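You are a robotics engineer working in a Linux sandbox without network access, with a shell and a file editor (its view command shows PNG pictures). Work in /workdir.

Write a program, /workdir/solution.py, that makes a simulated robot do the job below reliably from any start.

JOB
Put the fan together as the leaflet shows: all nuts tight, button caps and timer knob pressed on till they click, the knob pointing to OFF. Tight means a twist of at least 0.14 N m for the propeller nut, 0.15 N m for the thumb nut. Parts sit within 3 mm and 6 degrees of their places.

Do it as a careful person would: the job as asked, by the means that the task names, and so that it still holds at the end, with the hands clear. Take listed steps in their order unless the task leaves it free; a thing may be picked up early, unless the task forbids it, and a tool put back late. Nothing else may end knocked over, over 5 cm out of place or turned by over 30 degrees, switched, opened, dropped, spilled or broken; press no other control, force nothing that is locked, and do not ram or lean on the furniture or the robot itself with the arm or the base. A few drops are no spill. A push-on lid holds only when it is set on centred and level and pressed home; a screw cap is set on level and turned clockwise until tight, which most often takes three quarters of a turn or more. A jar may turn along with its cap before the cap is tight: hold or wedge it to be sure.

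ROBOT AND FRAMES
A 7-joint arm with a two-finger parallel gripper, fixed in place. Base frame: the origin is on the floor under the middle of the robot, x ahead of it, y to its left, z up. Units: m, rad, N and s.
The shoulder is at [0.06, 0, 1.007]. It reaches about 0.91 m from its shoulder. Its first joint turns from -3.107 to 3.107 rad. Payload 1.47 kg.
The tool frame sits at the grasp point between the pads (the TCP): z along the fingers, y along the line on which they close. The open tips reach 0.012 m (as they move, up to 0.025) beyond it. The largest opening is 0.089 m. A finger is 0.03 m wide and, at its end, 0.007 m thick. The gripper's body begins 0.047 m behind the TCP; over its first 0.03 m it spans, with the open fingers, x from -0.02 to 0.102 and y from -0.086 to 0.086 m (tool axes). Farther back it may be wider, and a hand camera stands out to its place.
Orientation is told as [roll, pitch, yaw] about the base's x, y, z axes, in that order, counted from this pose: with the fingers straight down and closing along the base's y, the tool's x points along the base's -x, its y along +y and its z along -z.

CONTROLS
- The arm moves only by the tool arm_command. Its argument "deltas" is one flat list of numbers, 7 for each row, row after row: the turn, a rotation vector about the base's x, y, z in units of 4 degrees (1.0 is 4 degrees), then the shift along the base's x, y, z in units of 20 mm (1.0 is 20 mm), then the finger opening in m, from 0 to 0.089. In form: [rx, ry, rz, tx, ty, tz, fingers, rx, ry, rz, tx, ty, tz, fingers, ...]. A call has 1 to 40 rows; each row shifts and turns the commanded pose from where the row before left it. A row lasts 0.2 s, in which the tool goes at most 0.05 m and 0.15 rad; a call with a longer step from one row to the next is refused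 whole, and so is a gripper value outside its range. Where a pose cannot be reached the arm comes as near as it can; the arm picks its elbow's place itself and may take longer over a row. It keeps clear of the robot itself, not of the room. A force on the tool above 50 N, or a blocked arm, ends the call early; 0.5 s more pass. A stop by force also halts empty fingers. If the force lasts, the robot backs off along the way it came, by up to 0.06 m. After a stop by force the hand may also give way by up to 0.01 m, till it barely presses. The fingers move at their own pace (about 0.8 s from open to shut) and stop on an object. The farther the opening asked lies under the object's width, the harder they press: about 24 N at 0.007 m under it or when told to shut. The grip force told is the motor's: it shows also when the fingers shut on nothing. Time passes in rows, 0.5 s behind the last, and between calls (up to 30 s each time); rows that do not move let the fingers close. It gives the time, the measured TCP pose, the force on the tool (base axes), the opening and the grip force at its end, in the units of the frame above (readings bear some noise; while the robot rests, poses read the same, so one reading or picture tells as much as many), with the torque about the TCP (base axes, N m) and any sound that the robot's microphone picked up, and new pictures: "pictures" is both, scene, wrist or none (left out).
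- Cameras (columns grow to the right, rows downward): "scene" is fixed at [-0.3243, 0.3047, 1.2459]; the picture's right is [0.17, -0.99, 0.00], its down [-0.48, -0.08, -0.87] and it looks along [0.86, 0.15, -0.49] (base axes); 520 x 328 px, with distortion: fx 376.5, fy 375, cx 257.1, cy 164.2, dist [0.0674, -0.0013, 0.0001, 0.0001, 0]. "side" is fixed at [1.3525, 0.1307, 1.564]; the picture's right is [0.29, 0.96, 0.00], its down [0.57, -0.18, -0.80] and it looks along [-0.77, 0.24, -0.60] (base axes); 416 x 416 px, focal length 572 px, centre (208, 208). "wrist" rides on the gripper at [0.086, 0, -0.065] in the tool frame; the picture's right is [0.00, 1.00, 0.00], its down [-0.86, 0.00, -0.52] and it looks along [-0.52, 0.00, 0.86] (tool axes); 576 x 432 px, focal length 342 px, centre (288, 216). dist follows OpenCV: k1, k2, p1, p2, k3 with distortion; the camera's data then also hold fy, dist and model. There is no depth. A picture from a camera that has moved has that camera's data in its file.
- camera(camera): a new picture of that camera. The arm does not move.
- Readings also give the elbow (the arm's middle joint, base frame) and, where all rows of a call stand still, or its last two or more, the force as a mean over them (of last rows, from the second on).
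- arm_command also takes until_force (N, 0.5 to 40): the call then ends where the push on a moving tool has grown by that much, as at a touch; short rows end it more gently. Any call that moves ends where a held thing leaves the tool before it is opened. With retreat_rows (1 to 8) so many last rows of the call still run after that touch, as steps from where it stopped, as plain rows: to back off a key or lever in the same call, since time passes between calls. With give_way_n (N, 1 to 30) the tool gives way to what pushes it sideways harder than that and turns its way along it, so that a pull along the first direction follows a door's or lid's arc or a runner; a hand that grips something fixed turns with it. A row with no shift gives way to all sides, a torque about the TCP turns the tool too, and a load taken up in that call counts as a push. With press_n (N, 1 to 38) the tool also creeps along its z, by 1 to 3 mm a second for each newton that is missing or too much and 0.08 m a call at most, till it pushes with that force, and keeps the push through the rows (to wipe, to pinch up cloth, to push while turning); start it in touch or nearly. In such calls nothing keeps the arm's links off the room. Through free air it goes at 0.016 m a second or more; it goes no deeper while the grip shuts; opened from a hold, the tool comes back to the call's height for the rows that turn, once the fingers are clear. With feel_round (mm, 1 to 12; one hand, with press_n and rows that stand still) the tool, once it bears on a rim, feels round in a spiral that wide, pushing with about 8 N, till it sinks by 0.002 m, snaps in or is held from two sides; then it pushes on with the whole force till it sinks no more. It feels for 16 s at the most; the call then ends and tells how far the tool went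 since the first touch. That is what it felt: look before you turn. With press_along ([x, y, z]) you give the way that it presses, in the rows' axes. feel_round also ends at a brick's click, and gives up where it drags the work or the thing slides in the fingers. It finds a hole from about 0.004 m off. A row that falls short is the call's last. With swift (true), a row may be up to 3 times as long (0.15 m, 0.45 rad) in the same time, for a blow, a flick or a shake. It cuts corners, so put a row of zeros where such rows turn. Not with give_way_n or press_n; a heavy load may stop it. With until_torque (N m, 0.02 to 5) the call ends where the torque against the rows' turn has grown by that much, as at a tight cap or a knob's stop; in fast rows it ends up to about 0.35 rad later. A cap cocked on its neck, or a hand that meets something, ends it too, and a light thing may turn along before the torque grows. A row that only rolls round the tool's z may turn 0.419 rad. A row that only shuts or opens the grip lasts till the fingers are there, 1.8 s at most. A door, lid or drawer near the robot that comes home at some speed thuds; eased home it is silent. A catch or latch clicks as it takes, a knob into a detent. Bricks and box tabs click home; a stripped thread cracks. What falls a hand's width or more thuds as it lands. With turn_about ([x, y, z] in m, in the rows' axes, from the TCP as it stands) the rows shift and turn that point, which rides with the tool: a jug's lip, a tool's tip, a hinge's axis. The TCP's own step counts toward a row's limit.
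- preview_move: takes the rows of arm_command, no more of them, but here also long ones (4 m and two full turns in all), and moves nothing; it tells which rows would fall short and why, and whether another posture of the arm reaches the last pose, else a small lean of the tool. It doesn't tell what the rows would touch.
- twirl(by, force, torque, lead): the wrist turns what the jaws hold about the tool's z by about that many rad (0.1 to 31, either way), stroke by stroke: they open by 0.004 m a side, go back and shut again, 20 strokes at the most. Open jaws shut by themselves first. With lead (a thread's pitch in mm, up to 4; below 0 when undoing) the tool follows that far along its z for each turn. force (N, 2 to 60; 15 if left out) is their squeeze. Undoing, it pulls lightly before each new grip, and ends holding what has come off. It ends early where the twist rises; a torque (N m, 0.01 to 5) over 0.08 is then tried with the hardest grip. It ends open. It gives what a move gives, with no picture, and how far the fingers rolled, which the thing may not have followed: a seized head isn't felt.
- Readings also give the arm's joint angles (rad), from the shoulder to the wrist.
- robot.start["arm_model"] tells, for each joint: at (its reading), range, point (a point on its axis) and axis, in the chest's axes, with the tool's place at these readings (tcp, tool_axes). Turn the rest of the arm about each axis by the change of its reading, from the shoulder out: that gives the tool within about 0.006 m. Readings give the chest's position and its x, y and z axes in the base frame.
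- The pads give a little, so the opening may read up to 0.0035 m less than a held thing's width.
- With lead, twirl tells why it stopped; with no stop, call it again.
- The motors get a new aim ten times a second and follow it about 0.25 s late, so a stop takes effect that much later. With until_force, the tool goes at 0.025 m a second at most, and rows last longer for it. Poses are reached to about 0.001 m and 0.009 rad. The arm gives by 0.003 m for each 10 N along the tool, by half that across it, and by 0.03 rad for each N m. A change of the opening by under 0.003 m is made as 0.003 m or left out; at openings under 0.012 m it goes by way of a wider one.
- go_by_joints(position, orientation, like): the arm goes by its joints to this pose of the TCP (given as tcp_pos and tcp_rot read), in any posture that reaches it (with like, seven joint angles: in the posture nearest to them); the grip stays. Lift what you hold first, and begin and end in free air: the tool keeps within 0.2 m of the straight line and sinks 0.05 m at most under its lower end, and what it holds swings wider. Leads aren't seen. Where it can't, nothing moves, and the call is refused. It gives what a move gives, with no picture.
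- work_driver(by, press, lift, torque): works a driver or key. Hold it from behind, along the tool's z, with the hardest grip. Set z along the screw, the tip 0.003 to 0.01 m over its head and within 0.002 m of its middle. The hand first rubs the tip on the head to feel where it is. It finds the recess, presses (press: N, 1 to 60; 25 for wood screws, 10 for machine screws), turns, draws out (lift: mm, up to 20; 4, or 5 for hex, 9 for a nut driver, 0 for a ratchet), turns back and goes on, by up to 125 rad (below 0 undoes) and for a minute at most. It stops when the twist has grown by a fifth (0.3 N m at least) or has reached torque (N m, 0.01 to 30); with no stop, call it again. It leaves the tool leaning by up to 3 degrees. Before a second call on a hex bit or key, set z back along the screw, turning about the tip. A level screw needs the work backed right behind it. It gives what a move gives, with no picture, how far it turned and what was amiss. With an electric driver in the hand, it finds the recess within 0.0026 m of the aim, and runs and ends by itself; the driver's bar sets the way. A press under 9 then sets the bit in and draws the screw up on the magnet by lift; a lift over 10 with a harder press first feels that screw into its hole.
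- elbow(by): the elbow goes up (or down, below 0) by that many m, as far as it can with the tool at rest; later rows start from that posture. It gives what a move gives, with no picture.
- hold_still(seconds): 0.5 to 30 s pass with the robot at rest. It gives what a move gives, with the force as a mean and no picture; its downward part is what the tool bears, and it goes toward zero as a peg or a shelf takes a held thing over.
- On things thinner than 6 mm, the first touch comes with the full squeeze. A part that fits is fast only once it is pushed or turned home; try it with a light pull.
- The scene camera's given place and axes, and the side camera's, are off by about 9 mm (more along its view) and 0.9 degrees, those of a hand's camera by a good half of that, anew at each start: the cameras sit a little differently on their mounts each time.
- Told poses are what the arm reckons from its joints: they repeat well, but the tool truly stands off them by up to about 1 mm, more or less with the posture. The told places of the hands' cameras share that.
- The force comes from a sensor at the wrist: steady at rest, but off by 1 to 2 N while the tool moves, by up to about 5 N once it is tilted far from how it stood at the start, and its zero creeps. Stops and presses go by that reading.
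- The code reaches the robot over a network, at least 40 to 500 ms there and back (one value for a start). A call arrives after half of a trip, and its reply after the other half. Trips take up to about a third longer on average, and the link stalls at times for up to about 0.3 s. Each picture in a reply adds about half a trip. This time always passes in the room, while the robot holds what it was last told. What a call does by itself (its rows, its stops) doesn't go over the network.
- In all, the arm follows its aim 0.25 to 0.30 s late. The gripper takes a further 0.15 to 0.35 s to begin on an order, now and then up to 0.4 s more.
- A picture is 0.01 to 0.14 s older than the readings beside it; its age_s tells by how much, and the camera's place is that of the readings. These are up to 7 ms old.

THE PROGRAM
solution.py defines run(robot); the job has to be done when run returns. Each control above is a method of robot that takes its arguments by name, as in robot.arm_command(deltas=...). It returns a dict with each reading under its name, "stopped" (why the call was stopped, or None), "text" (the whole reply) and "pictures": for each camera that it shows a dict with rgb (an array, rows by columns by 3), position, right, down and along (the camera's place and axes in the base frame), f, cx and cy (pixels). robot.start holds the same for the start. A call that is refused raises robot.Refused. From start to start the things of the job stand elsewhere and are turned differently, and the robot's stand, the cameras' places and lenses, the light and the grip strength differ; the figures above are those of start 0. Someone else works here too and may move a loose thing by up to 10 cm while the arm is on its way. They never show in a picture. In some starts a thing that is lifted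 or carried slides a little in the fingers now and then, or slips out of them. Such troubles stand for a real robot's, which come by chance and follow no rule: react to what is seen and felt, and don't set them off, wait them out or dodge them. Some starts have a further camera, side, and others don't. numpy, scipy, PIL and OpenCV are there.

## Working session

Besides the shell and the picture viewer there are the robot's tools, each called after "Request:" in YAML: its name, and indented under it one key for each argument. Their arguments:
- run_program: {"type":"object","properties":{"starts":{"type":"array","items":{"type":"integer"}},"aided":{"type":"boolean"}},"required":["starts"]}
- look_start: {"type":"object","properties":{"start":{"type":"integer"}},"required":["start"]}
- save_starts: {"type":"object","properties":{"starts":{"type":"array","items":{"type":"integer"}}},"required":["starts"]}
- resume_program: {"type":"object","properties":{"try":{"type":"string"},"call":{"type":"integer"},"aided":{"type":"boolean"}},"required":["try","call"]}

Start 0 reads:
t: 0.0
tcp_pos: [0.3139, 0.2708, 1.0108]
tcp_rot: [0.0, 0.0, 0.0]
force: [0.0, 0.0, 0.0]
ft_torque: [0.0, 0.0, 0.0]
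opening: 0.0888
finger_force: 0.2
joint angles: [0.794, -0.358, 0.021, 2.272, 0.007, 1.227, -2.33]
elbow: [0.022, -0.037, 1.3001]
chest position: [-0.0, -0.0001, 1.007]
chest axes: [[1.0, -0.0002, 0.0], [0.0002, 1.0, 0.0], [0.0, 0.0, 1.0]]
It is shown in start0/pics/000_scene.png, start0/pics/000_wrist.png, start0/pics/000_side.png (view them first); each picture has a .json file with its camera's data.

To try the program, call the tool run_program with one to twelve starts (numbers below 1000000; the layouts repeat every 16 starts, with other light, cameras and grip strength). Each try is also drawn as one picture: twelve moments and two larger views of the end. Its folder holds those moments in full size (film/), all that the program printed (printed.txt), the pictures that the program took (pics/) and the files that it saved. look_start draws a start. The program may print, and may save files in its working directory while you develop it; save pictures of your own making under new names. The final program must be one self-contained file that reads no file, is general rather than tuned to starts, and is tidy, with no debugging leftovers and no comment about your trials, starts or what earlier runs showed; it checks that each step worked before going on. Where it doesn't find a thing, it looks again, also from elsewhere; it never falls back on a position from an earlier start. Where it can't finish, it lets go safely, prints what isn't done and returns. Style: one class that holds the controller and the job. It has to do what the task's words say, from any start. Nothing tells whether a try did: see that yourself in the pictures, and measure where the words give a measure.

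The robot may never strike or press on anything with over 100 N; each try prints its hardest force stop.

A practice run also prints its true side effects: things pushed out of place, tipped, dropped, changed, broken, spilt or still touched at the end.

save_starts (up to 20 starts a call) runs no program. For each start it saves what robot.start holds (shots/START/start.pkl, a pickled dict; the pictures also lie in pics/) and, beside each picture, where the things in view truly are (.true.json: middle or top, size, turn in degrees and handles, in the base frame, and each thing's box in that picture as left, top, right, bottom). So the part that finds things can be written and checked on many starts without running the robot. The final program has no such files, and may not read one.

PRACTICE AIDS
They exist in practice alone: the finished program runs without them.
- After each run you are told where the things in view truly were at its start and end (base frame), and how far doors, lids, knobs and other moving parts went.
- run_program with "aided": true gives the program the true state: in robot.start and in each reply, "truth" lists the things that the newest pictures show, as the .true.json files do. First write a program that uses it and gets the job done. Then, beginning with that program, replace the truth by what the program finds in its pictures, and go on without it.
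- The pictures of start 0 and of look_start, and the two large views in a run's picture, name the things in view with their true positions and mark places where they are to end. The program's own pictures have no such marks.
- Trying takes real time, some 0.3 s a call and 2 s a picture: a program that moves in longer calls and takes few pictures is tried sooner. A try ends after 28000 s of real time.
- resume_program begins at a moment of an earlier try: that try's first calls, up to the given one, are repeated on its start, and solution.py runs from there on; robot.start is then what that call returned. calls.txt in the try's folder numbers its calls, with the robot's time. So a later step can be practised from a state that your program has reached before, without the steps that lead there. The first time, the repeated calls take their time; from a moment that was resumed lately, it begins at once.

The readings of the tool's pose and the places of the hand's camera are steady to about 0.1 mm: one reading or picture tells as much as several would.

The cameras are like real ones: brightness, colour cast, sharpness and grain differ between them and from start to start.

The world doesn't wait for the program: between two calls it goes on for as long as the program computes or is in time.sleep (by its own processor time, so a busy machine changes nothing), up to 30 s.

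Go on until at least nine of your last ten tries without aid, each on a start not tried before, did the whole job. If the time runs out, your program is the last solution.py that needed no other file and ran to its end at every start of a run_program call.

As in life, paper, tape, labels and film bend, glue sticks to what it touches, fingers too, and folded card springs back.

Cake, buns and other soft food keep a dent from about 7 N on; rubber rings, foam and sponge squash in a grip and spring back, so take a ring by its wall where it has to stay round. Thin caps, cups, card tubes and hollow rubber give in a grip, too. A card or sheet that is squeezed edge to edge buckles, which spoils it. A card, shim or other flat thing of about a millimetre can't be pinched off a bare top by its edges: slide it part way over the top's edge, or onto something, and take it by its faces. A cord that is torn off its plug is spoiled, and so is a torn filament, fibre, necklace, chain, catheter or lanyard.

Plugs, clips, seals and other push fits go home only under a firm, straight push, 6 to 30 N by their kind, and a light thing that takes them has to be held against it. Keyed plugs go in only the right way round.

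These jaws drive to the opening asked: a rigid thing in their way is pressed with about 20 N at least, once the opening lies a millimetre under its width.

```bash
cd /workdir; ls -laR . | head -50; cat start0/pics/*.json; nproc; free -g; python3 -c "import cv2, scipy, numpy; print(cv2.__version__, scipy.__version__, numpy.__version__)"; pip list 2>/dev/null
```

```text
.:
total 16
drwxr-xr-x  4 agent agent 4096 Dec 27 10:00 .
drwxr-xr-x 22 root  root  4096 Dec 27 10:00 ..
drwxr-xr-x  2 agent agent 4096 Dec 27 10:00 pics
drwxr-xr-x  3 agent agent 4096 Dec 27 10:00 start0

./pics:
total 8
drwxr-xr-x 2 agent agent 4096 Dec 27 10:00 .
drwxr-xr-x 4 agent agent 4096 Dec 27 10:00 ..

./start0:
total 12
drwxr-xr-x 3 agent agent 4096 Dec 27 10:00 .
drwxr-xr-x 4 agent agent 4096 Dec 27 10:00 ..
drwxr-xr-x 2 agent agent 4096 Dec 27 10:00 pics

./start0/pics:
total 948
drwxr-xr-x 2 agent agent   4096 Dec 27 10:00 .
drwxr-xr-x 3 agent agent   4096 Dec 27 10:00 ..
-rw-r--r-- 1 agent agent    277 Jan  1  1970 000_scene.json
-rw-r--r-- 1 agent agent 254983 Jan  1  1970 000_scene.png
-rw-r--r-- 1 agent agent    195 Jan  1  1970 000_side.json
-rw-r--r-- 1 agent agent 315311 Jan  1  1970 000_side.png
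-rw-r--r-- 1 agent agent    193 Jan  1  1970 000_wrist.json
-rw-r--r-- 1 agent agent 373453 Jan  1  1970 000_wrist.png
{"position": [-0.3243, 0.3047, 1.2459], "right": [0.1684, -0.9857, 0.0], "down": [-0.4795, -0.0819, -0.8737], "along": [0.8612, 0.1472, -0.4865], "f": 376.5, "cx": 257.1, "cy": 164.2, "fy": 375.0, "dist": [0.0674, -0.0013, 0.0001, 0.0001, 0], "model": "radial", "age_s": 0.106}{"position": [1.3525, 0.1307, 1.564], "right": [0.2945, 0.9557, 0.0], "down": [0.5691, -0.1753, -0.8034], "along": [-0.7677, 0.2366, -0.5955], "f": 571.5, "cx": 208.0, "cy": 208.0, "age_s": 0.13}{"position": [0.227, 0.2703, 1.0754], "right": [0.0006, 1.0, 0.001], "down": [0.8556, -0.0011, 0.5176], "along": [0.5176, 0.0004, -0.8556], "f": 341.5, "cx": 288.0, "cy": 216.0, "age_s": 0.124}2
               total        used        free      shared  buff/cache   available
Mem:               3           0           3           0           0           3
Swap:              0           0           0
4.12.0 1.16.1 2.3.5
```

View /workdir/start0/pics/000_scene.png

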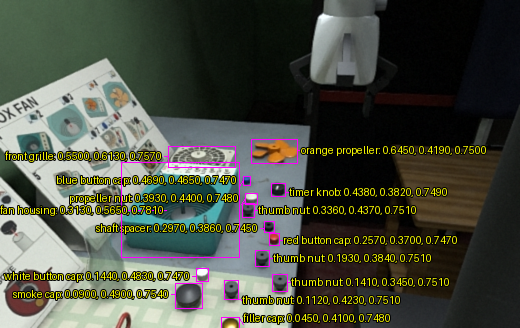

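View /workdir/start0/pics/000_wrist.png

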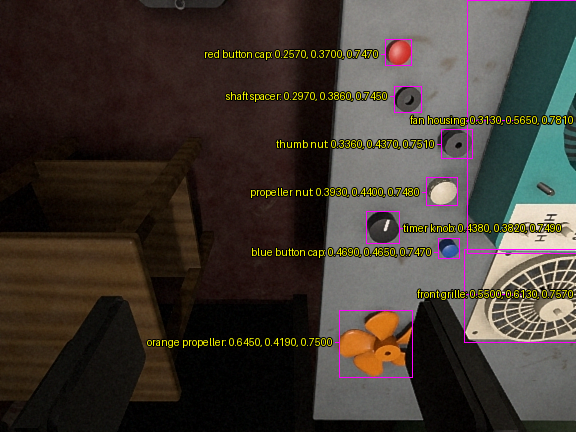

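View /workdir/start0/pics/000_side.png

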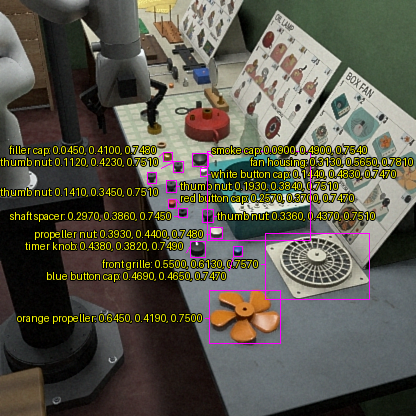

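Request:
save_starts:
  starts: [0,1,2,3,4,5,6,7,8,9,10,11,12,13,14,15]

```text
shots/0: start.pkl, pics/000_scene.true.json, pics/000_wrist.true.json, pics/000_side.true.json
shots/1: start.pkl, pics/000_scene.true.json, pics/000_wrist.true.json, pics/000_side.true.json
shots/2: start.pkl, pics/000_scene.true.json, pics/000_wrist.true.json, pics/000_side.true.json
shots/3: start.pkl, pics/000_scene.true.json, pics/000_wrist.true.json, pics/000_side.true.json
shots/4: start.pkl, pics/000_scene.true.json, pics/000_wrist.true.json, pics/000_side.true.json
shots/5: start.pkl, pics/000_scene.true.json, pics/000_wrist.true.json, pics/000_side.true.json
shots/6: start.pkl, pics/000_scene.true.json, pics/000_wrist.true.json, pics/000_side.true.json
shots/7: start.pkl, pics/000_scene.true.json, pics/000_wrist.true.json, pics/000_side.true.json
shots/8: start.pkl, pics/000_scene.true.json, pics/000_wrist.true.json, pics/000_side.true.json
shots/9: start.pkl, pics/000_scene.true.json, pics/000_wrist.true.json, pics/000_side.true.json
shots/10: start.pkl, pics/000_scene.true.json, pics/000_wrist.true.json, pics/000_side.true.json
shots/11: start.pkl, pics/000_scene.true.json, pics/000_wrist.true.json, pics/000_side.true.json
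shots/12: start.pkl, pics/000_scene.true.json, pics/000_wrist.true.json, pics/000_side.true.json
shots/13: start.pkl, pics/000_scene.true.json, pics/000_wrist.true.json, pics/000_side.true.json
shots/14: start.pkl, pics/000_scene.true.json, pics/000_wrist.true.json, pics/000_side.true.json
shots/15: start.pkl, pics/000_scene.true.json, pics/000_wrist.true.json, pics/000_side.true.json
```

```bash
cd /workdir; ls shots/0 shots/0/pics; python3 -c "
import json,pickle
for c in ['scene','wrist','side']:
    d=json.load(open(f'shots/0/pics/000_{c}.true.json'))
    print(c); 
    for x in (d if isinstance(d,list) else d.items()): print('  ',x)
s=pickle.load(open('shots/0/start.pkl','rb'))
for k,v in s.items():
    if k!='pictures': print(k,v)
"
```

```text
shots/0:
pics
start.pkl

shots/0/pics:
000_scene.json
000_scene.png
000_scene.true.json
000_side.json
000_side.png
000_side.true.json
000_wrist.json
000_wrist.png
000_wrist.true.json
scene
   ('time_s', 0.0)
   ('things', [{'name': 'shaft spacer', 'centre': [0.297, 0.386, 0.745], 'size': [0.022, 0.022, 0.01], 'yaw': 95.0, 'tilt': 0, 'foot_top_z': [0.74, 0.75], 'box': [264, 221, 274, 232]}, {'name': 'orange propeller', 'centre': [0.645, 0.419, 0.75], 'size': [0.134, 0.132, 0.02], 'yaw': 39.0, 'tilt': 0, 'foot_top_z': [0.74, 0.76], 'box': [251, 139, 297, 163]}, {'name': 'front grille', 'centre': [0.55, 0.613, 0.757], 'size': [0.17, 0.17, 0.035], 'yaw': 0.0, 'tilt': 0, 'foot_top_z': [0.74, 0.775], 'box': [168, 146, 235, 167]}, {'name': 'propeller nut', 'centre': [0.393, 0.44, 0.748], 'size': [0.028, 0.028, 0.016], 'yaw': -11.0, 'tilt': 0, 'foot_top_z': [0.74, 0.755], 'box': [245, 193, 257, 204]}, {'name': 'thumb nut', 'centre': [0.141, 0.345, 0.751], 'size': [0.025, 0.025, 0.022], 'yaw': -76.0, 'tilt': 0, 'foot_top_z': [0.74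, 0.762], 'box': [272, 274, 287, 291]}, {'name': 'thumb nut', 'centre': [0.112, 0.423, 0.751], 'size': [0.025, 0.025, 0.022], 'yaw': -170.0, 'tilt': 0, 'foot_top_z': [0.74, 0.762], 'box': [224, 280, 238, 299]}, {'name': 'thumb nut', 'centre': [0.336, 0.437, 0.751], 'size': [0.025, 0.025, 0.022], 'yaw': 101.0, 'tilt': 0, 'foot_top_z': [0.74, 0.762], 'box': [242, 203, 254, 217]}, {'name': 'thumb nut', 'centre': [0.193, 0.384, 0.751], 'size': [0.025, 0.025, 0.022], 'yaw': 174.0, 'tilt': 0, 'foot_top_z': [0.74, 0.762], 'box': [255, 250, 269, 266]}, {'name': 'red button cap', 'centre': [0.257, 0.37, 0.747], 'size': [0.019, 0.019, 0.015], 'yaw': -173.0, 'tilt': 0, 'foot_top_z': [0.74, 0.755], 'box': [269, 233, 279, 245]}, {'name': 'white button cap', 'centre': [0.144, 0.483, 0.747], 'size': [0.019, 0.019, 0.015], 'yaw': 65.0, 'tilt': 0, 'foot_top_z': [0.74, 0.755], 'box': [196, 268, 208, 281]}, {'name': 'blue button cap', 'centre': [0.469, 0.465, 0.747], 'size': [0.019, 0.019, 0.015], 'yaw': 134.0, 'tilt': 0, 'foot_top_z': [0.74, 0.755], 'box': [243, 176, 250, 185]}, {'name': 'timer knob', 'centre': [0.438, 0.382, 0.749], 'size': [0.033, 0.033, 0.018], 'yaw': 83.0, 'tilt': 0, 'foot_top_z': [0.74, 0.758], 'box': [271, 183, 285, 196]}, {'name': 'fan housing', 'centre': [0.313, 0.565, 0.781], 'size': [0.235, 0.18, 0.083], 'yaw': 0.0, 'tilt': 0, 'foot_top_z': [0.74, 0.823], 'box': [121, 162, 239, 257]}, {'name': 'filler cap', 'centre': [0.045, 0.41, 0.748], 'size': [0.026, 0.026, 0.017], 'yaw': 0.0, 'tilt': 0, 'foot_top_z': [0.74, 0.757], 'box': [221, 317, 239, 330]}, {'name': 'smoke cap', 'centre': [0.09, 0.49, 0.754], 'size': [0.042, 0.042, 0.028], 'yaw': 0.0, 'tilt': 0, 'foot_top_z': [0.74, 0.768], 'box': [175, 283, 202, 308]}])
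wrist
   ('time_s', 0.0)
   ('things', [{'name': 'shaft spacer', 'centre': [0.297, 0.386, 0.745], 'size': [0.022, 0.022, 0.01], 'yaw': 95.0, 'tilt': 0, 'foot_top_z': [0.74, 0.75], 'box': [394, 86, 421, 112]}, {'name': 'orange propeller', 'centre': [0.645, 0.419, 0.75], 'size': [0.134, 0.132, 0.02], 'yaw': 39.0, 'tilt': 0, 'foot_top_z': [0.74, 0.76], 'box': [339, 310, 412, 377]}, {'name': 'front grille', 'centre': [0.55, 0.613, 0.757], 'size': [0.17, 0.17, 0.035], 'yaw': 0.0, 'tilt': 0, 'foot_top_z': [0.74, 0.775], 'box': [464, 249, 576, 342]}, {'name': 'propeller nut', 'centre': [0.393, 0.44, 0.748], 'size': [0.028, 0.028, 0.016], 'yaw': -11.0, 'tilt': 0, 'foot_top_z': [0.74, 0.755], 'box': [426, 177, 457, 205]}, {'name': 'thumb nut', 'centre': [0.141, 0.345, 0.751], 'size': [0.025, 0.025, 0.022], 'yaw': -76.0, 'tilt': 0, 'foot_top_z': [0.74, 0.762]}, {'name': 'thumb nut', 'centre': [0.112, 0.423, 0.751], 'size': [0.025, 0.025, 0.022], 'yaw': -170.0, 'tilt': 0, 'foot_top_z': [0.74, 0.762]}, {'name': 'thumb nut', 'centre': [0.336, 0.437, 0.751], 'size': [0.025, 0.025, 0.022], 'yaw': 101.0, 'tilt': 0, 'foot_top_z': [0.74, 0.762], 'box': [441, 129, 472, 158]}, {'name': 'thumb nut', 'centre': [0.193, 0.384, 0.751], 'size': [0.025, 0.025, 0.022], 'yaw': 174.0, 'tilt': 0, 'foot_top_z': [0.74, 0.762]}, {'name': 'red button cap', 'centre': [0.257, 0.37, 0.747], 'size': [0.019, 0.019, 0.015], 'yaw': -173.0, 'tilt': 0, 'foot_top_z': [0.74, 0.755], 'box': [385, 39, 411, 65]}, {'name': 'white button cap', 'centre': [0.144, 0.483, 0.747], 'size': [0.019, 0.019, 0.015], 'yaw': 65.0, 'tilt': 0, 'foot_top_z': [0.74, 0.755]}, {'name': 'blue button cap', 'centre': [0.469, 0.465, 0.747], 'size': [0.019, 0.019, 0.015], 'yaw': 134.0, 'tilt': 0, 'foot_top_z': [0.74, 0.755], 'box': [438, 238,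 459, 258]}, {'name': 'timer knob', 'centre': [0.438, 0.382, 0.749], 'size': [0.033, 0.033, 0.018], 'yaw': 83.0, 'tilt': 0, 'foot_top_z': [0.74, 0.758], 'box': [366, 211, 399, 243]}, {'name': 'fan housing', 'centre': [0.313, 0.565, 0.781], 'size': [0.235, 0.18, 0.083], 'yaw': 0.0, 'tilt': 0, 'foot_top_z': [0.74, 0.823], 'box': [467, 0, 576, 253]}, {'name': 'filler cap', 'centre': [0.045, 0.41, 0.748], 'size': [0.026, 0.026, 0.017], 'yaw': 0.0, 'tilt': 0, 'foot_top_z': [0.74, 0.757]}, {'name': 'smoke cap', 'centre': [0.09, 0.49, 0.754], 'size': [0.042, 0.042, 0.028], 'yaw': 0.0, 'tilt': 0, 'foot_top_z': [0.74, 0.768]}])
side
   ('time_s', 0.0)
   ('things', [{'name': 'shaft spacer', 'centre': [0.297, 0.386, 0.745], 'size': [0.022, 0.022, 0.01], 'yaw': 95.0, 'tilt': 0, 'foot_top_z': [0.74, 0.75], 'box': [178, 208, 187, 217]}, {'name': 'orange propeller', 'centre': [0.645, 0.419, 0.75], 'size': [0.134, 0.132, 0.02], 'yaw': 39.0, 'tilt': 0, 'foot_top_z': [0.74, 0.76], 'box': [209, 290, 280, 343]}, {'name': 'front grille', 'centre': [0.55, 0.613, 0.757], 'size': [0.17, 0.17, 0.035], 'yaw': 0.0, 'tilt': 0, 'foot_top_z': [0.74, 0.775], 'box': [265, 233, 369, 299]}, {'name': 'propeller nut', 'centre': [0.393, 0.44, 0.748], 'size': [0.028, 0.028, 0.016], 'yaw': -11.0, 'tilt': 0, 'foot_top_z': [0.74, 0.755], 'box': [210, 227, 222, 238]}, {'name': 'thumb nut', 'centre': [0.141, 0.345, 0.751], 'size': [0.025, 0.025, 0.022], 'yaw': -76.0, 'tilt': 0, 'foot_top_z': [0.74, 0.762], 'box': [147, 172, 156, 183]}, {'name': 'thumb nut', 'centre': [0.112, 0.423, 0.751], 'size': [0.025, 0.025, 0.022], 'yaw': -170.0, 'tilt': 0, 'foot_top_z': [0.74, 0.762], 'box': [173, 161, 183, 172]}, {'name': 'thumb nut', 'centre': [0.336, 0.437, 0.751], 'size': [0.025, 0.025, 0.022], 'yaw': 101.0, 'tilt': 0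, 'foot_top_z': [0.74, 0.762], 'box': [202, 209, 213, 222]}, {'name': 'thumb nut', 'centre': [0.193, 0.384, 0.751], 'size': [0.025, 0.025, 0.022], 'yaw': 174.0, 'tilt': 0, 'foot_top_z': [0.74, 0.762], 'box': [166, 180, 176, 192]}, {'name': 'red button cap', 'centre': [0.257, 0.37, 0.747], 'size': [0.019, 0.019, 0.015], 'yaw': -173.0, 'tilt': 0, 'foot_top_z': [0.74, 0.755], 'box': [168, 199, 176, 208]}, {'name': 'white button cap', 'centre': [0.144, 0.483, 0.747], 'size': [0.019, 0.019, 0.015], 'yaw': 65.0, 'tilt': 0, 'foot_top_z': [0.74, 0.755], 'box': [200, 168, 207, 176]}, {'name': 'blue button cap', 'centre': [0.469, 0.465, 0.747], 'size': [0.019, 0.019, 0.015], 'yaw': 134.0, 'tilt': 0, 'foot_top_z': [0.74, 0.755], 'box': [233, 246, 242, 256]}, {'name': 'timer knob', 'centre': [0.438, 0.382, 0.749], 'size': [0.033, 0.033, 0.018], 'yaw': 83.0, 'tilt': 0, 'foot_top_z': [0.74, 0.758], 'box': [190, 241, 205, 257]}, {'name': 'fan housing', 'centre': [0.313, 0.565, 0.781], 'size': [0.235, 0.18, 0.083], 'yaw': 0.0, 'tilt': 0, 'foot_top_z': [0.74, 0.823], 'box': [207, 151, 310, 240]}, {'name': 'filler cap', 'centre': [0.045, 0.41, 0.748], 'size': [0.026, 0.026, 0.017], 'yaw': 0.0, 'tilt': 0, 'foot_top_z': [0.74, 0.757], 'box': [163, 152, 172, 161]}, {'name': 'smoke cap', 'centre': [0.09, 0.49, 0.754], 'size': [0.042, 0.042, 0.028], 'yaw': 0.0, 'tilt': 0, 'foot_top_z': [0.74, 0.768], 'box': [192, 153, 208, 166]}])
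stopped None
text t: 0.0
tcp_pos: [0.3139, 0.2708, 1.0108]
tcp_rot: [0.0, 0.0, 0.0]
force: [0.0, 0.0, 0.0]
ft_torque: [0.0, 0.0, 0.0]
opening: 0.0888
finger_force: 0.2
joint angles: [0.794, -0.358, 0.021, 2.272, 0.007, 1.227, -2.33]
elbow: [0.022, -0.037, 1.3001]
chest position: [-0.0, -0.0001, 1.007]
chest axes: [[1.0, -0.0002, 0.0], [0.0002, 1.0, 0.0], [0.0, 0.0, 1.0]]
t 0.0
tcp_pos [0.3139, 0.2708, 1.0108]
tcp_rot [0.0, 0.0, 0.0]
force [0.0, 0.0, 0.0]
ft_torque [0.0, 0.0, 0.0]
opening 0.0888
finger_force 0.2
joint angles [0.794, -0.358, 0.021, 2.272, 0.007, 1.227, -2.33]
elbow [0.022, -0.037, 1.3001]
chest position [-0.0, -0.0001, 1.007]
chest axes [[1.0, -0.0002, 0.0], [0.0002, 1.0, 0.0], [0.0, 0.0, 1.0]]
arm_model {'at': [0.79378, -0.35849, 0.02094, 2.27224, 0.00785, 1.22714, -2.33071], 'range': [[-3.05433, 3.05433], [-2.02458, 2.05949], [-3.05433, 3.05433], [-0.05236, 3.15905], [-3.05433, 3.05433], [-1.65806, 3.10669], [-3.05433, 3.05433]], 'point': [[0.06, 0.0, 0.0], [0.06, 0.0, 0.0], [-0.0121, -0.0733, 0.2744], [0.0216, -0.0375, 0.2928], [0.2614, 0.2156, 0.2506], [0.2614, 0.2156, 0.2506], [0.3138, 0.2707, 0.1536]], 'axis': [[0.0, 0.0, 1.0], [-0.713, 0.7012, 0.0], [-0.246, -0.2502, 0.9364], [-0.7265, 0.6871, -0.0073], [0.6489, 0.6825, -0.3364], [-0.7247, 0.689, 0.0001], [0.0003, 0.0005, -1.0]], 'slides': [False, False, False, False, False, False, False], 'tcp': [0.3138, 0.2708, 0.0038], 'tool_axes': [[-1.0, 0.0003, -0.0003], [0.0003, 1.0, 0.0005], [0.0003, 0.0005, -1.0]]}
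```

```bash
cd /workdir; mkdir -p tmp; python3 -c "
import pickle,cv2,numpy as np
for cam in ['scene','wrist','side']:
    ims=[]
    for i in range(16):
        s=pickle.load(open(f'shots/{i}/start.pkl','rb'))
        p=s['pictures'].get(cam)
        if cam=='scene': print(i,s['tcp_pos'],s['tcp_rot'],s['chest_position'] if 'chest_position' in s else '',{k:v['rgb'].shape for k,v in s['pictures'].items()}, s['pictures']['wrist']['f'], s['pictures']['wrist'].get('dist'))
        im=np.zeros((360,480,3),np.uint8) if p is None else cv2.resize(p['rgb'][...,::-1],(480,360))
        cv2.putText(im,str(i),(5,25),0,1,(0,255,255),2)
        ims.append(im)
    cv2.imwrite(f'tmp/all_{cam}.png',np.vstack([np.hstack(ims[r*4:r*4+4]) for r in range(4)]))
"
```

```text
0 [0.3139, 0.2708, 1.0108] [0.0, 0.0, 0.0]  {'scene': (328, 520, 3), 'wrist': (432, 576, 3), 'side': (416, 416, 3)} 341.5 None
1 [0.4102, 0.2149, 1.0623] [0.0, 0.0, 0.0]  {'scene': (328, 520, 3), 'wrist': (432, 576, 3), 'side': (416, 416, 3)} 341.5 None
2 [-0.0002, 0.5, 1.0239] [0.0, 0.0, 0.0]  {'scene': (328, 520, 3), 'wrist': (432, 576, 3), 'side': (416, 416, 3)} 341.5 None
3 [0.1954, 0.3534, 1.0135] [0.002, 0.0, 0.0]  {'scene': (328, 520, 3), 'wrist': (432, 576, 3), 'side': (416, 416, 3)} 341.5 None
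4 [0.2667, 0.4228, 1.0618] [0.0, 0.0, 0.0]  {'scene': (328, 520, 3), 'wrist': (432, 576, 3), 'side': (416, 416, 3)} 341.5 None
5 [0.4135, 0.0572, 1.0391] [0.0, 0.0, 0.0]  {'scene': (328, 520, 3), 'wrist': (432, 576, 3), 'side': (416, 416, 3)} 341.5 None
6 [-0.1052, 0.5001, 1.0396] [0.0, 0.0, -0.002]  {'scene': (328, 520, 3), 'wrist': (432, 576, 3), 'side': (416, 416, 3)} 341.5 None
7 [0.1817, 0.4512, 1.0872] [0.0, 0.0, 0.0]  {'scene': (328, 520, 3), 'wrist': (432, 576, 3), 'side': (416, 416, 3)} 341.5 None
8 [0.4951, 0.059, 1.0089] [0.0, 0.0, -0.001]  {'scene': (328, 520, 3), 'wrist': (432, 576, 3), 'side': (416, 416, 3)} 341.5 None
9 [0.4457, 0.1238, 1.0287] [0.002, 0.0, 0.0]  {'scene': (328, 520, 3), 'wrist': (432, 576, 3), 'side': (416, 416, 3)} 341.5 None
10 [0.3666, 0.1374, 1.1025] [0.0, 0.0, 0.0]  {'scene': (328, 520, 3), 'wrist': (432, 576, 3), 'side': (416, 416, 3)} 341.5 None
11 [0.4751, 0.2429, 1.0056] [-0.002, 0.0, 0.0]  {'scene': (328, 520, 3), 'wrist': (432, 576, 3), 'side': (416, 416, 3)} 341.5 None
12 [0.3928, 0.3628, 1.0641] [0.002, -0.004, 0.003]  {'scene': (328, 520, 3), 'wrist': (432, 576, 3), 'side': (416, 416, 3)} 341.5 None
13 [-0.2257, 0.4526, 1.0878] [0.002, 0.0, 0.0]  {'scene': (328, 520, 3), 'wrist': (432, 576, 3), 'side': (416, 416, 3)} 341.5 None
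14 [0.1608, 0.4246, 1.036] [0.0, 0.0, -0.002]  {'scene': (328, 520, 3), 'wrist': (432, 576, 3), 'side': (416, 416, 3)} 341.5 None
15 [0.3599, 0.3739, 1.0094] [0.0, 0.0, 0.0]  {'scene': (328, 520, 3), 'wrist': (432, 576, 3), 'side': (416, 416, 3)} 341.5 None
```

View /workdir/tmp/all_scene.png

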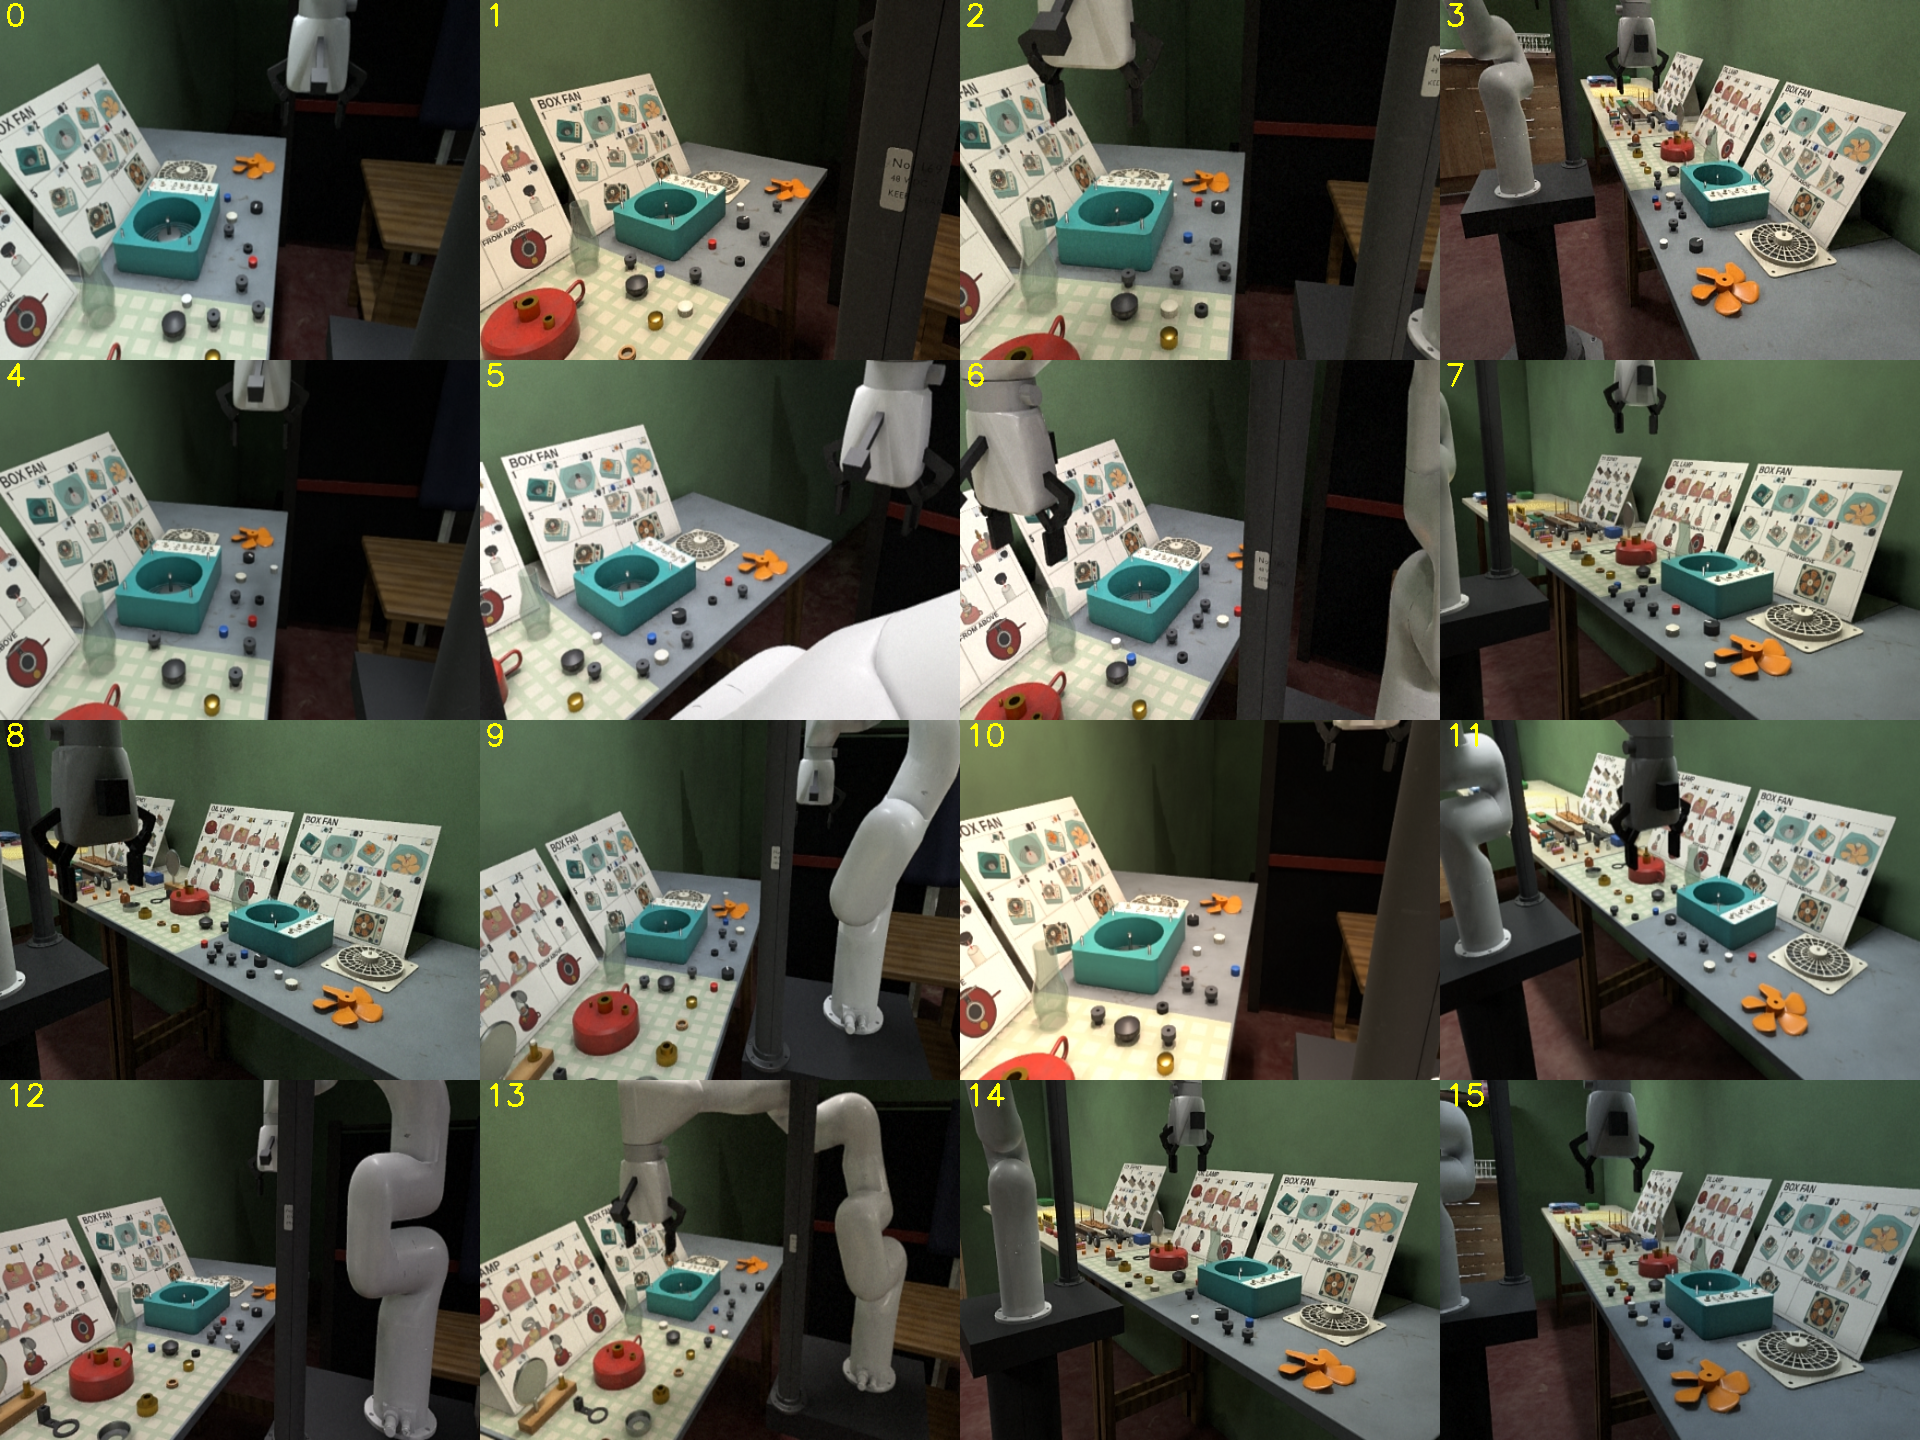

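View /workdir/tmp/all_wrist.png

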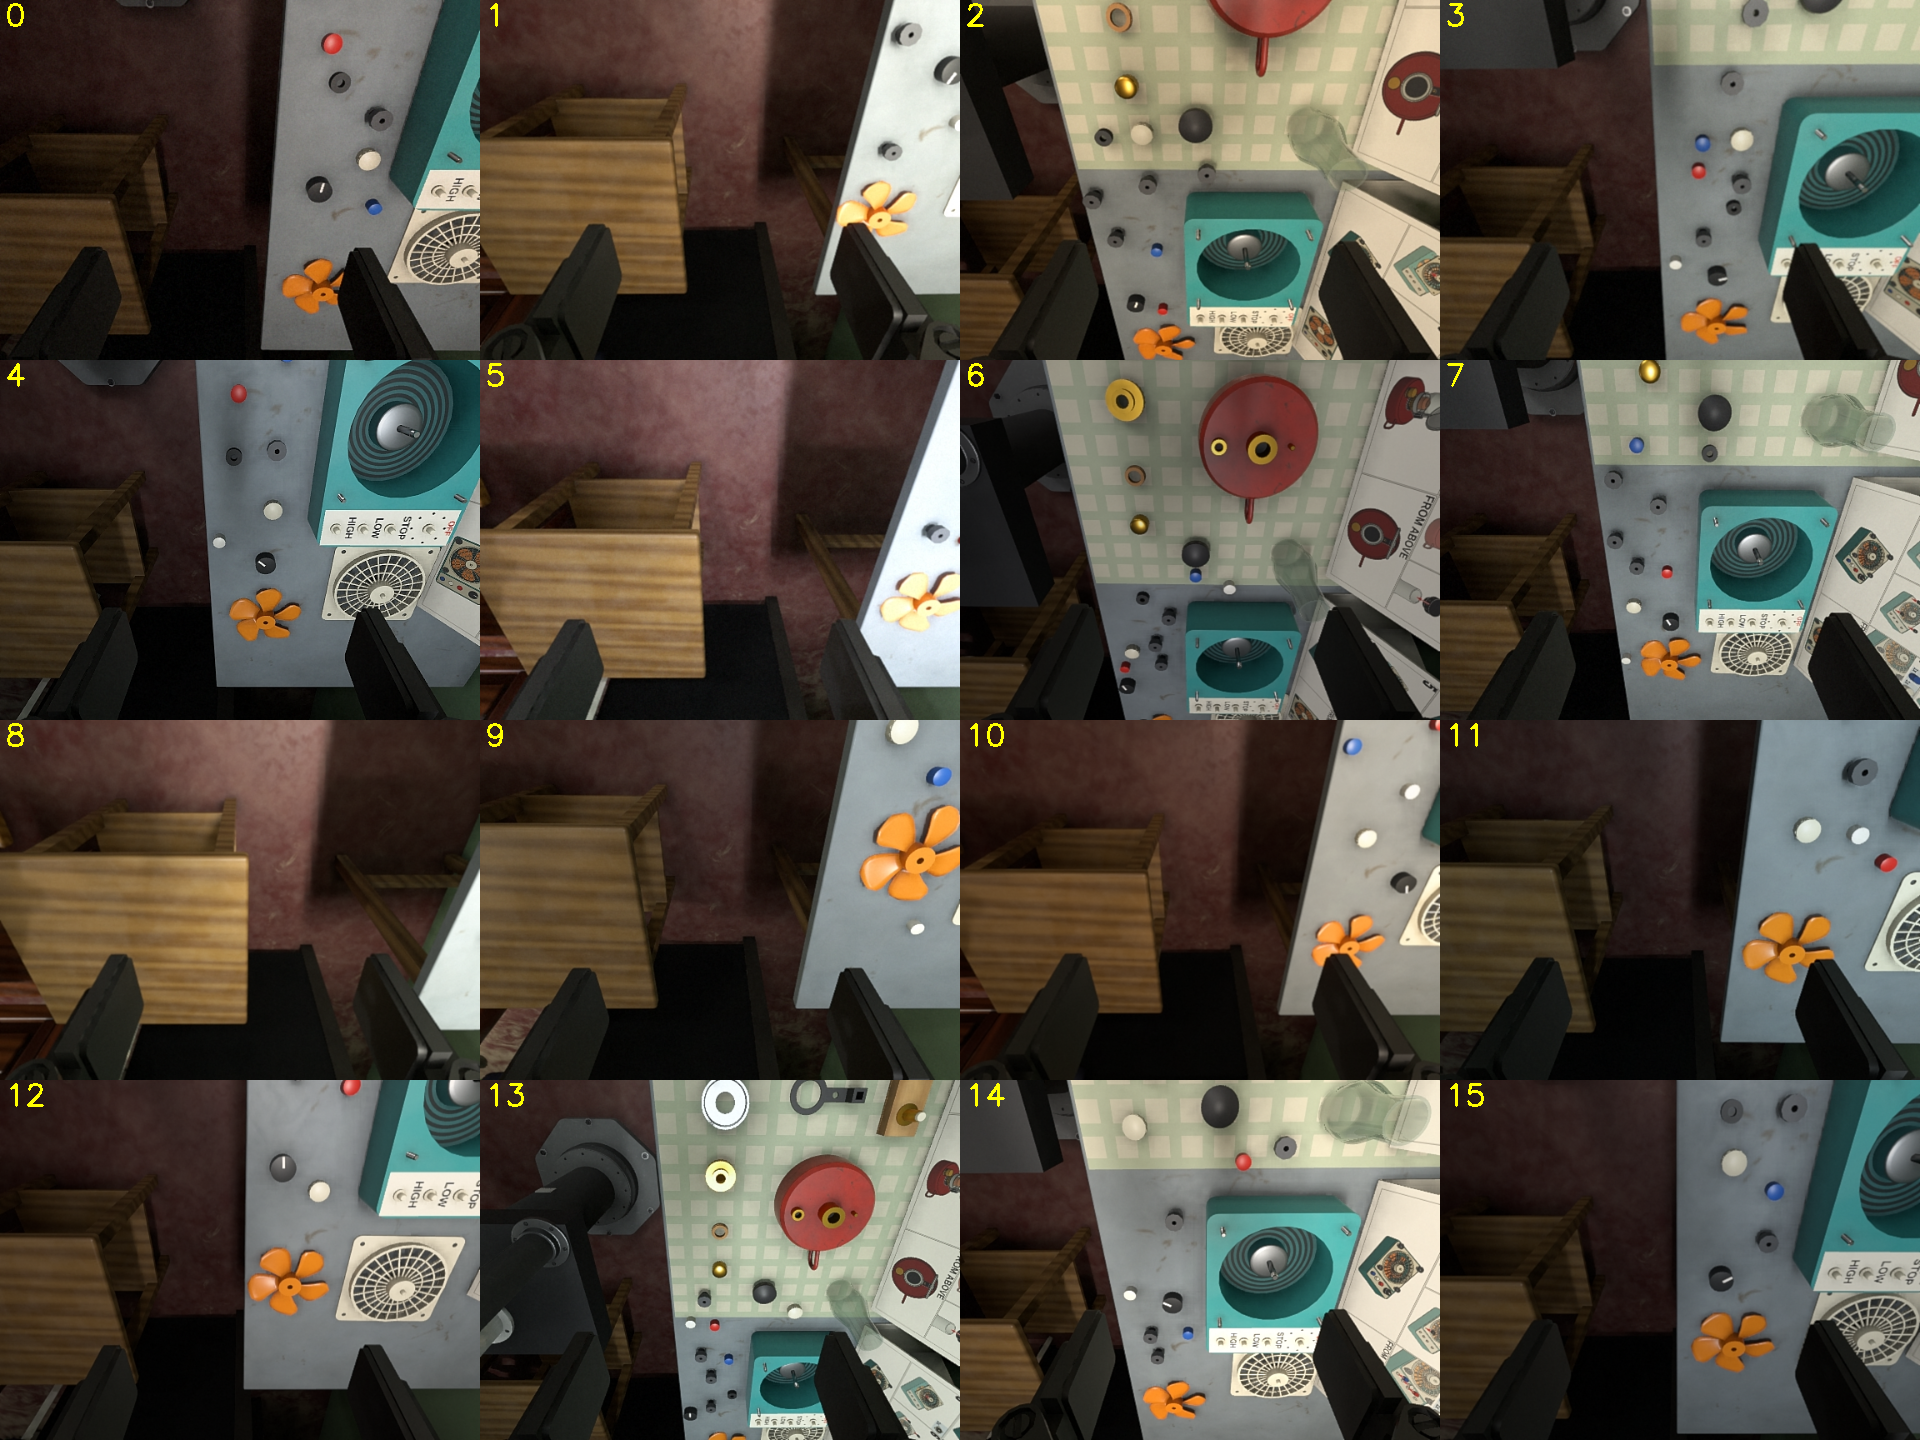

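View /workdir/tmp/all_side.png

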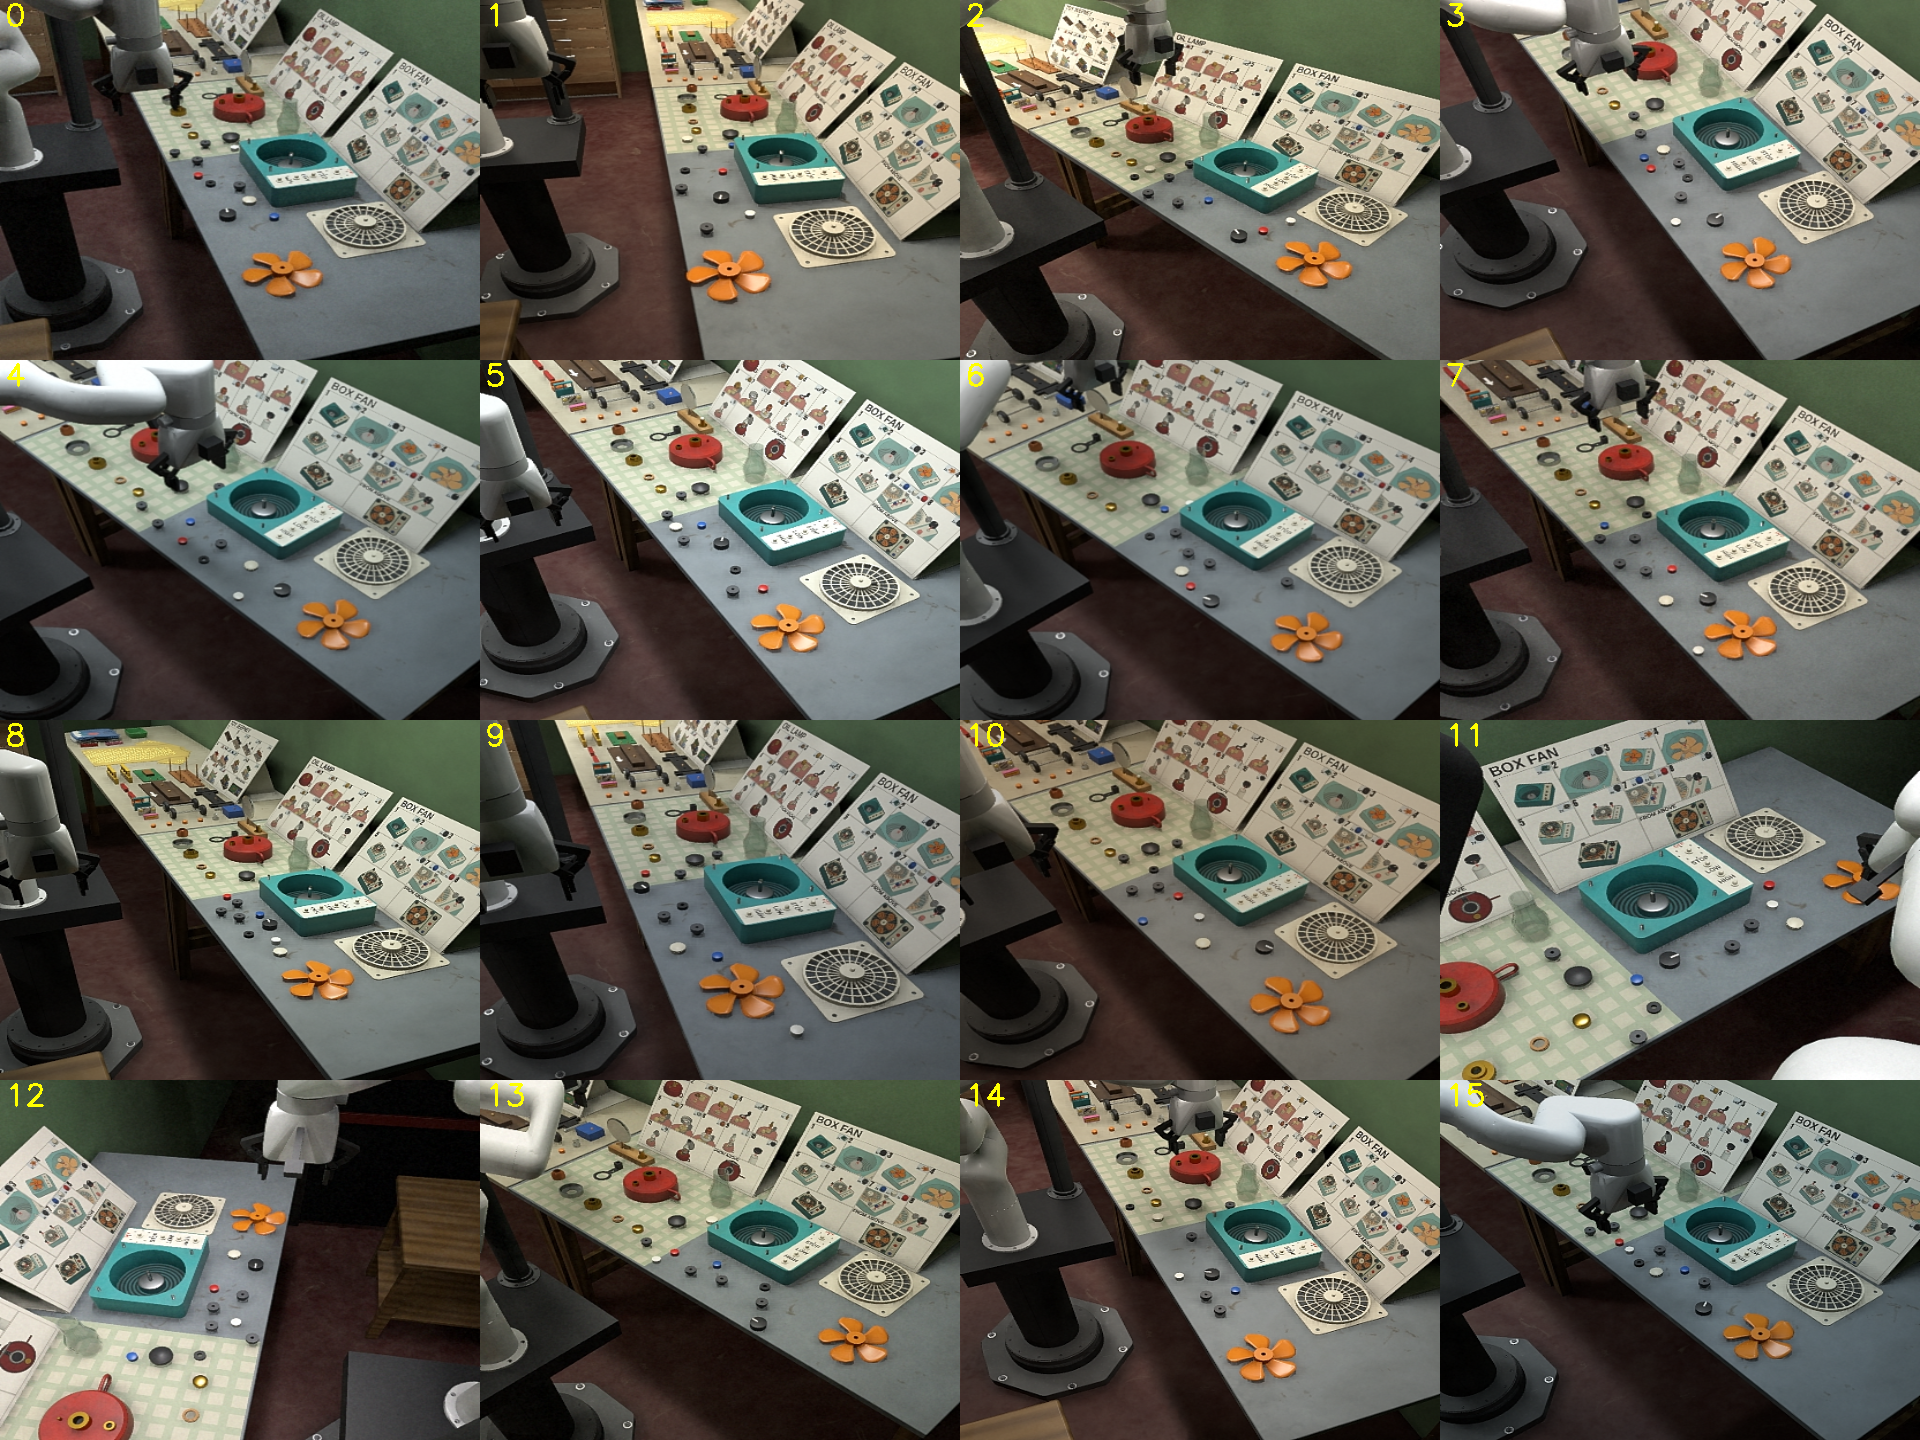

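```bash
cd /workdir; cat > tmp/truth.py <<'E'
import json,pickle,numpy as np
for i in range(16):
    th=[]
    for c in ['scene','wrist','side']:
        d=json.load(open(f'shots/{i}/pics/000_{c}.true.json'))
        for t in d['things']:
            if not any(t['name']==u['name'] and t['centre']==u['centre'] for u in th): th.append(t)
    H=[t for t in th if t['name']=='fan housing'][0]
    print('==',i,H['centre'],H['yaw'],H['size'])
    print('   ',' '.join(f"{t['name'].replace(' button cap','').replace('thumb nut','TN').replace('propeller','P').replace('shaft ','').replace('front ','').replace('timer ','').replace('orange ','')}({(t['centre'][0]-H['centre'][0])*1000:.0f},{(t['centre'][1]-H['centre'][1])*1000:.0f};{t['yaw']:.0f})" for t in sorted(th,key=lambda t:t['name']) if t is not H))
E
python3 tmp/truth.py
```

```text
== 0 [0.313, 0.565, 0.781] 0.0 [0.235, 0.18, 0.083]
    blue(156,-100;134) filler cap(-268,-155;0) grille(237,48;0) P(332,-146;39) P nut(80,-125;-11) red(-56,-195;-173) spacer(-16,-179;95) smoke cap(-223,-75;0) TN(-172,-220;-76) TN(-201,-142;-170) TN(23,-128;101) TN(-120,-181;174) knob(125,-183;83) white(-169,-82;65)Traceback (most recent call last):
  File "/workdir/tmp/truth.py", line 8, in <module>
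    H=[t for t in th if t['name']=='fan housing'][0]
      ~~~~~~~~~~~~~~~~~~~~~~~~~~~~~~~~~~~~~~~~~~~^^^
IndexError: list index out of range
```

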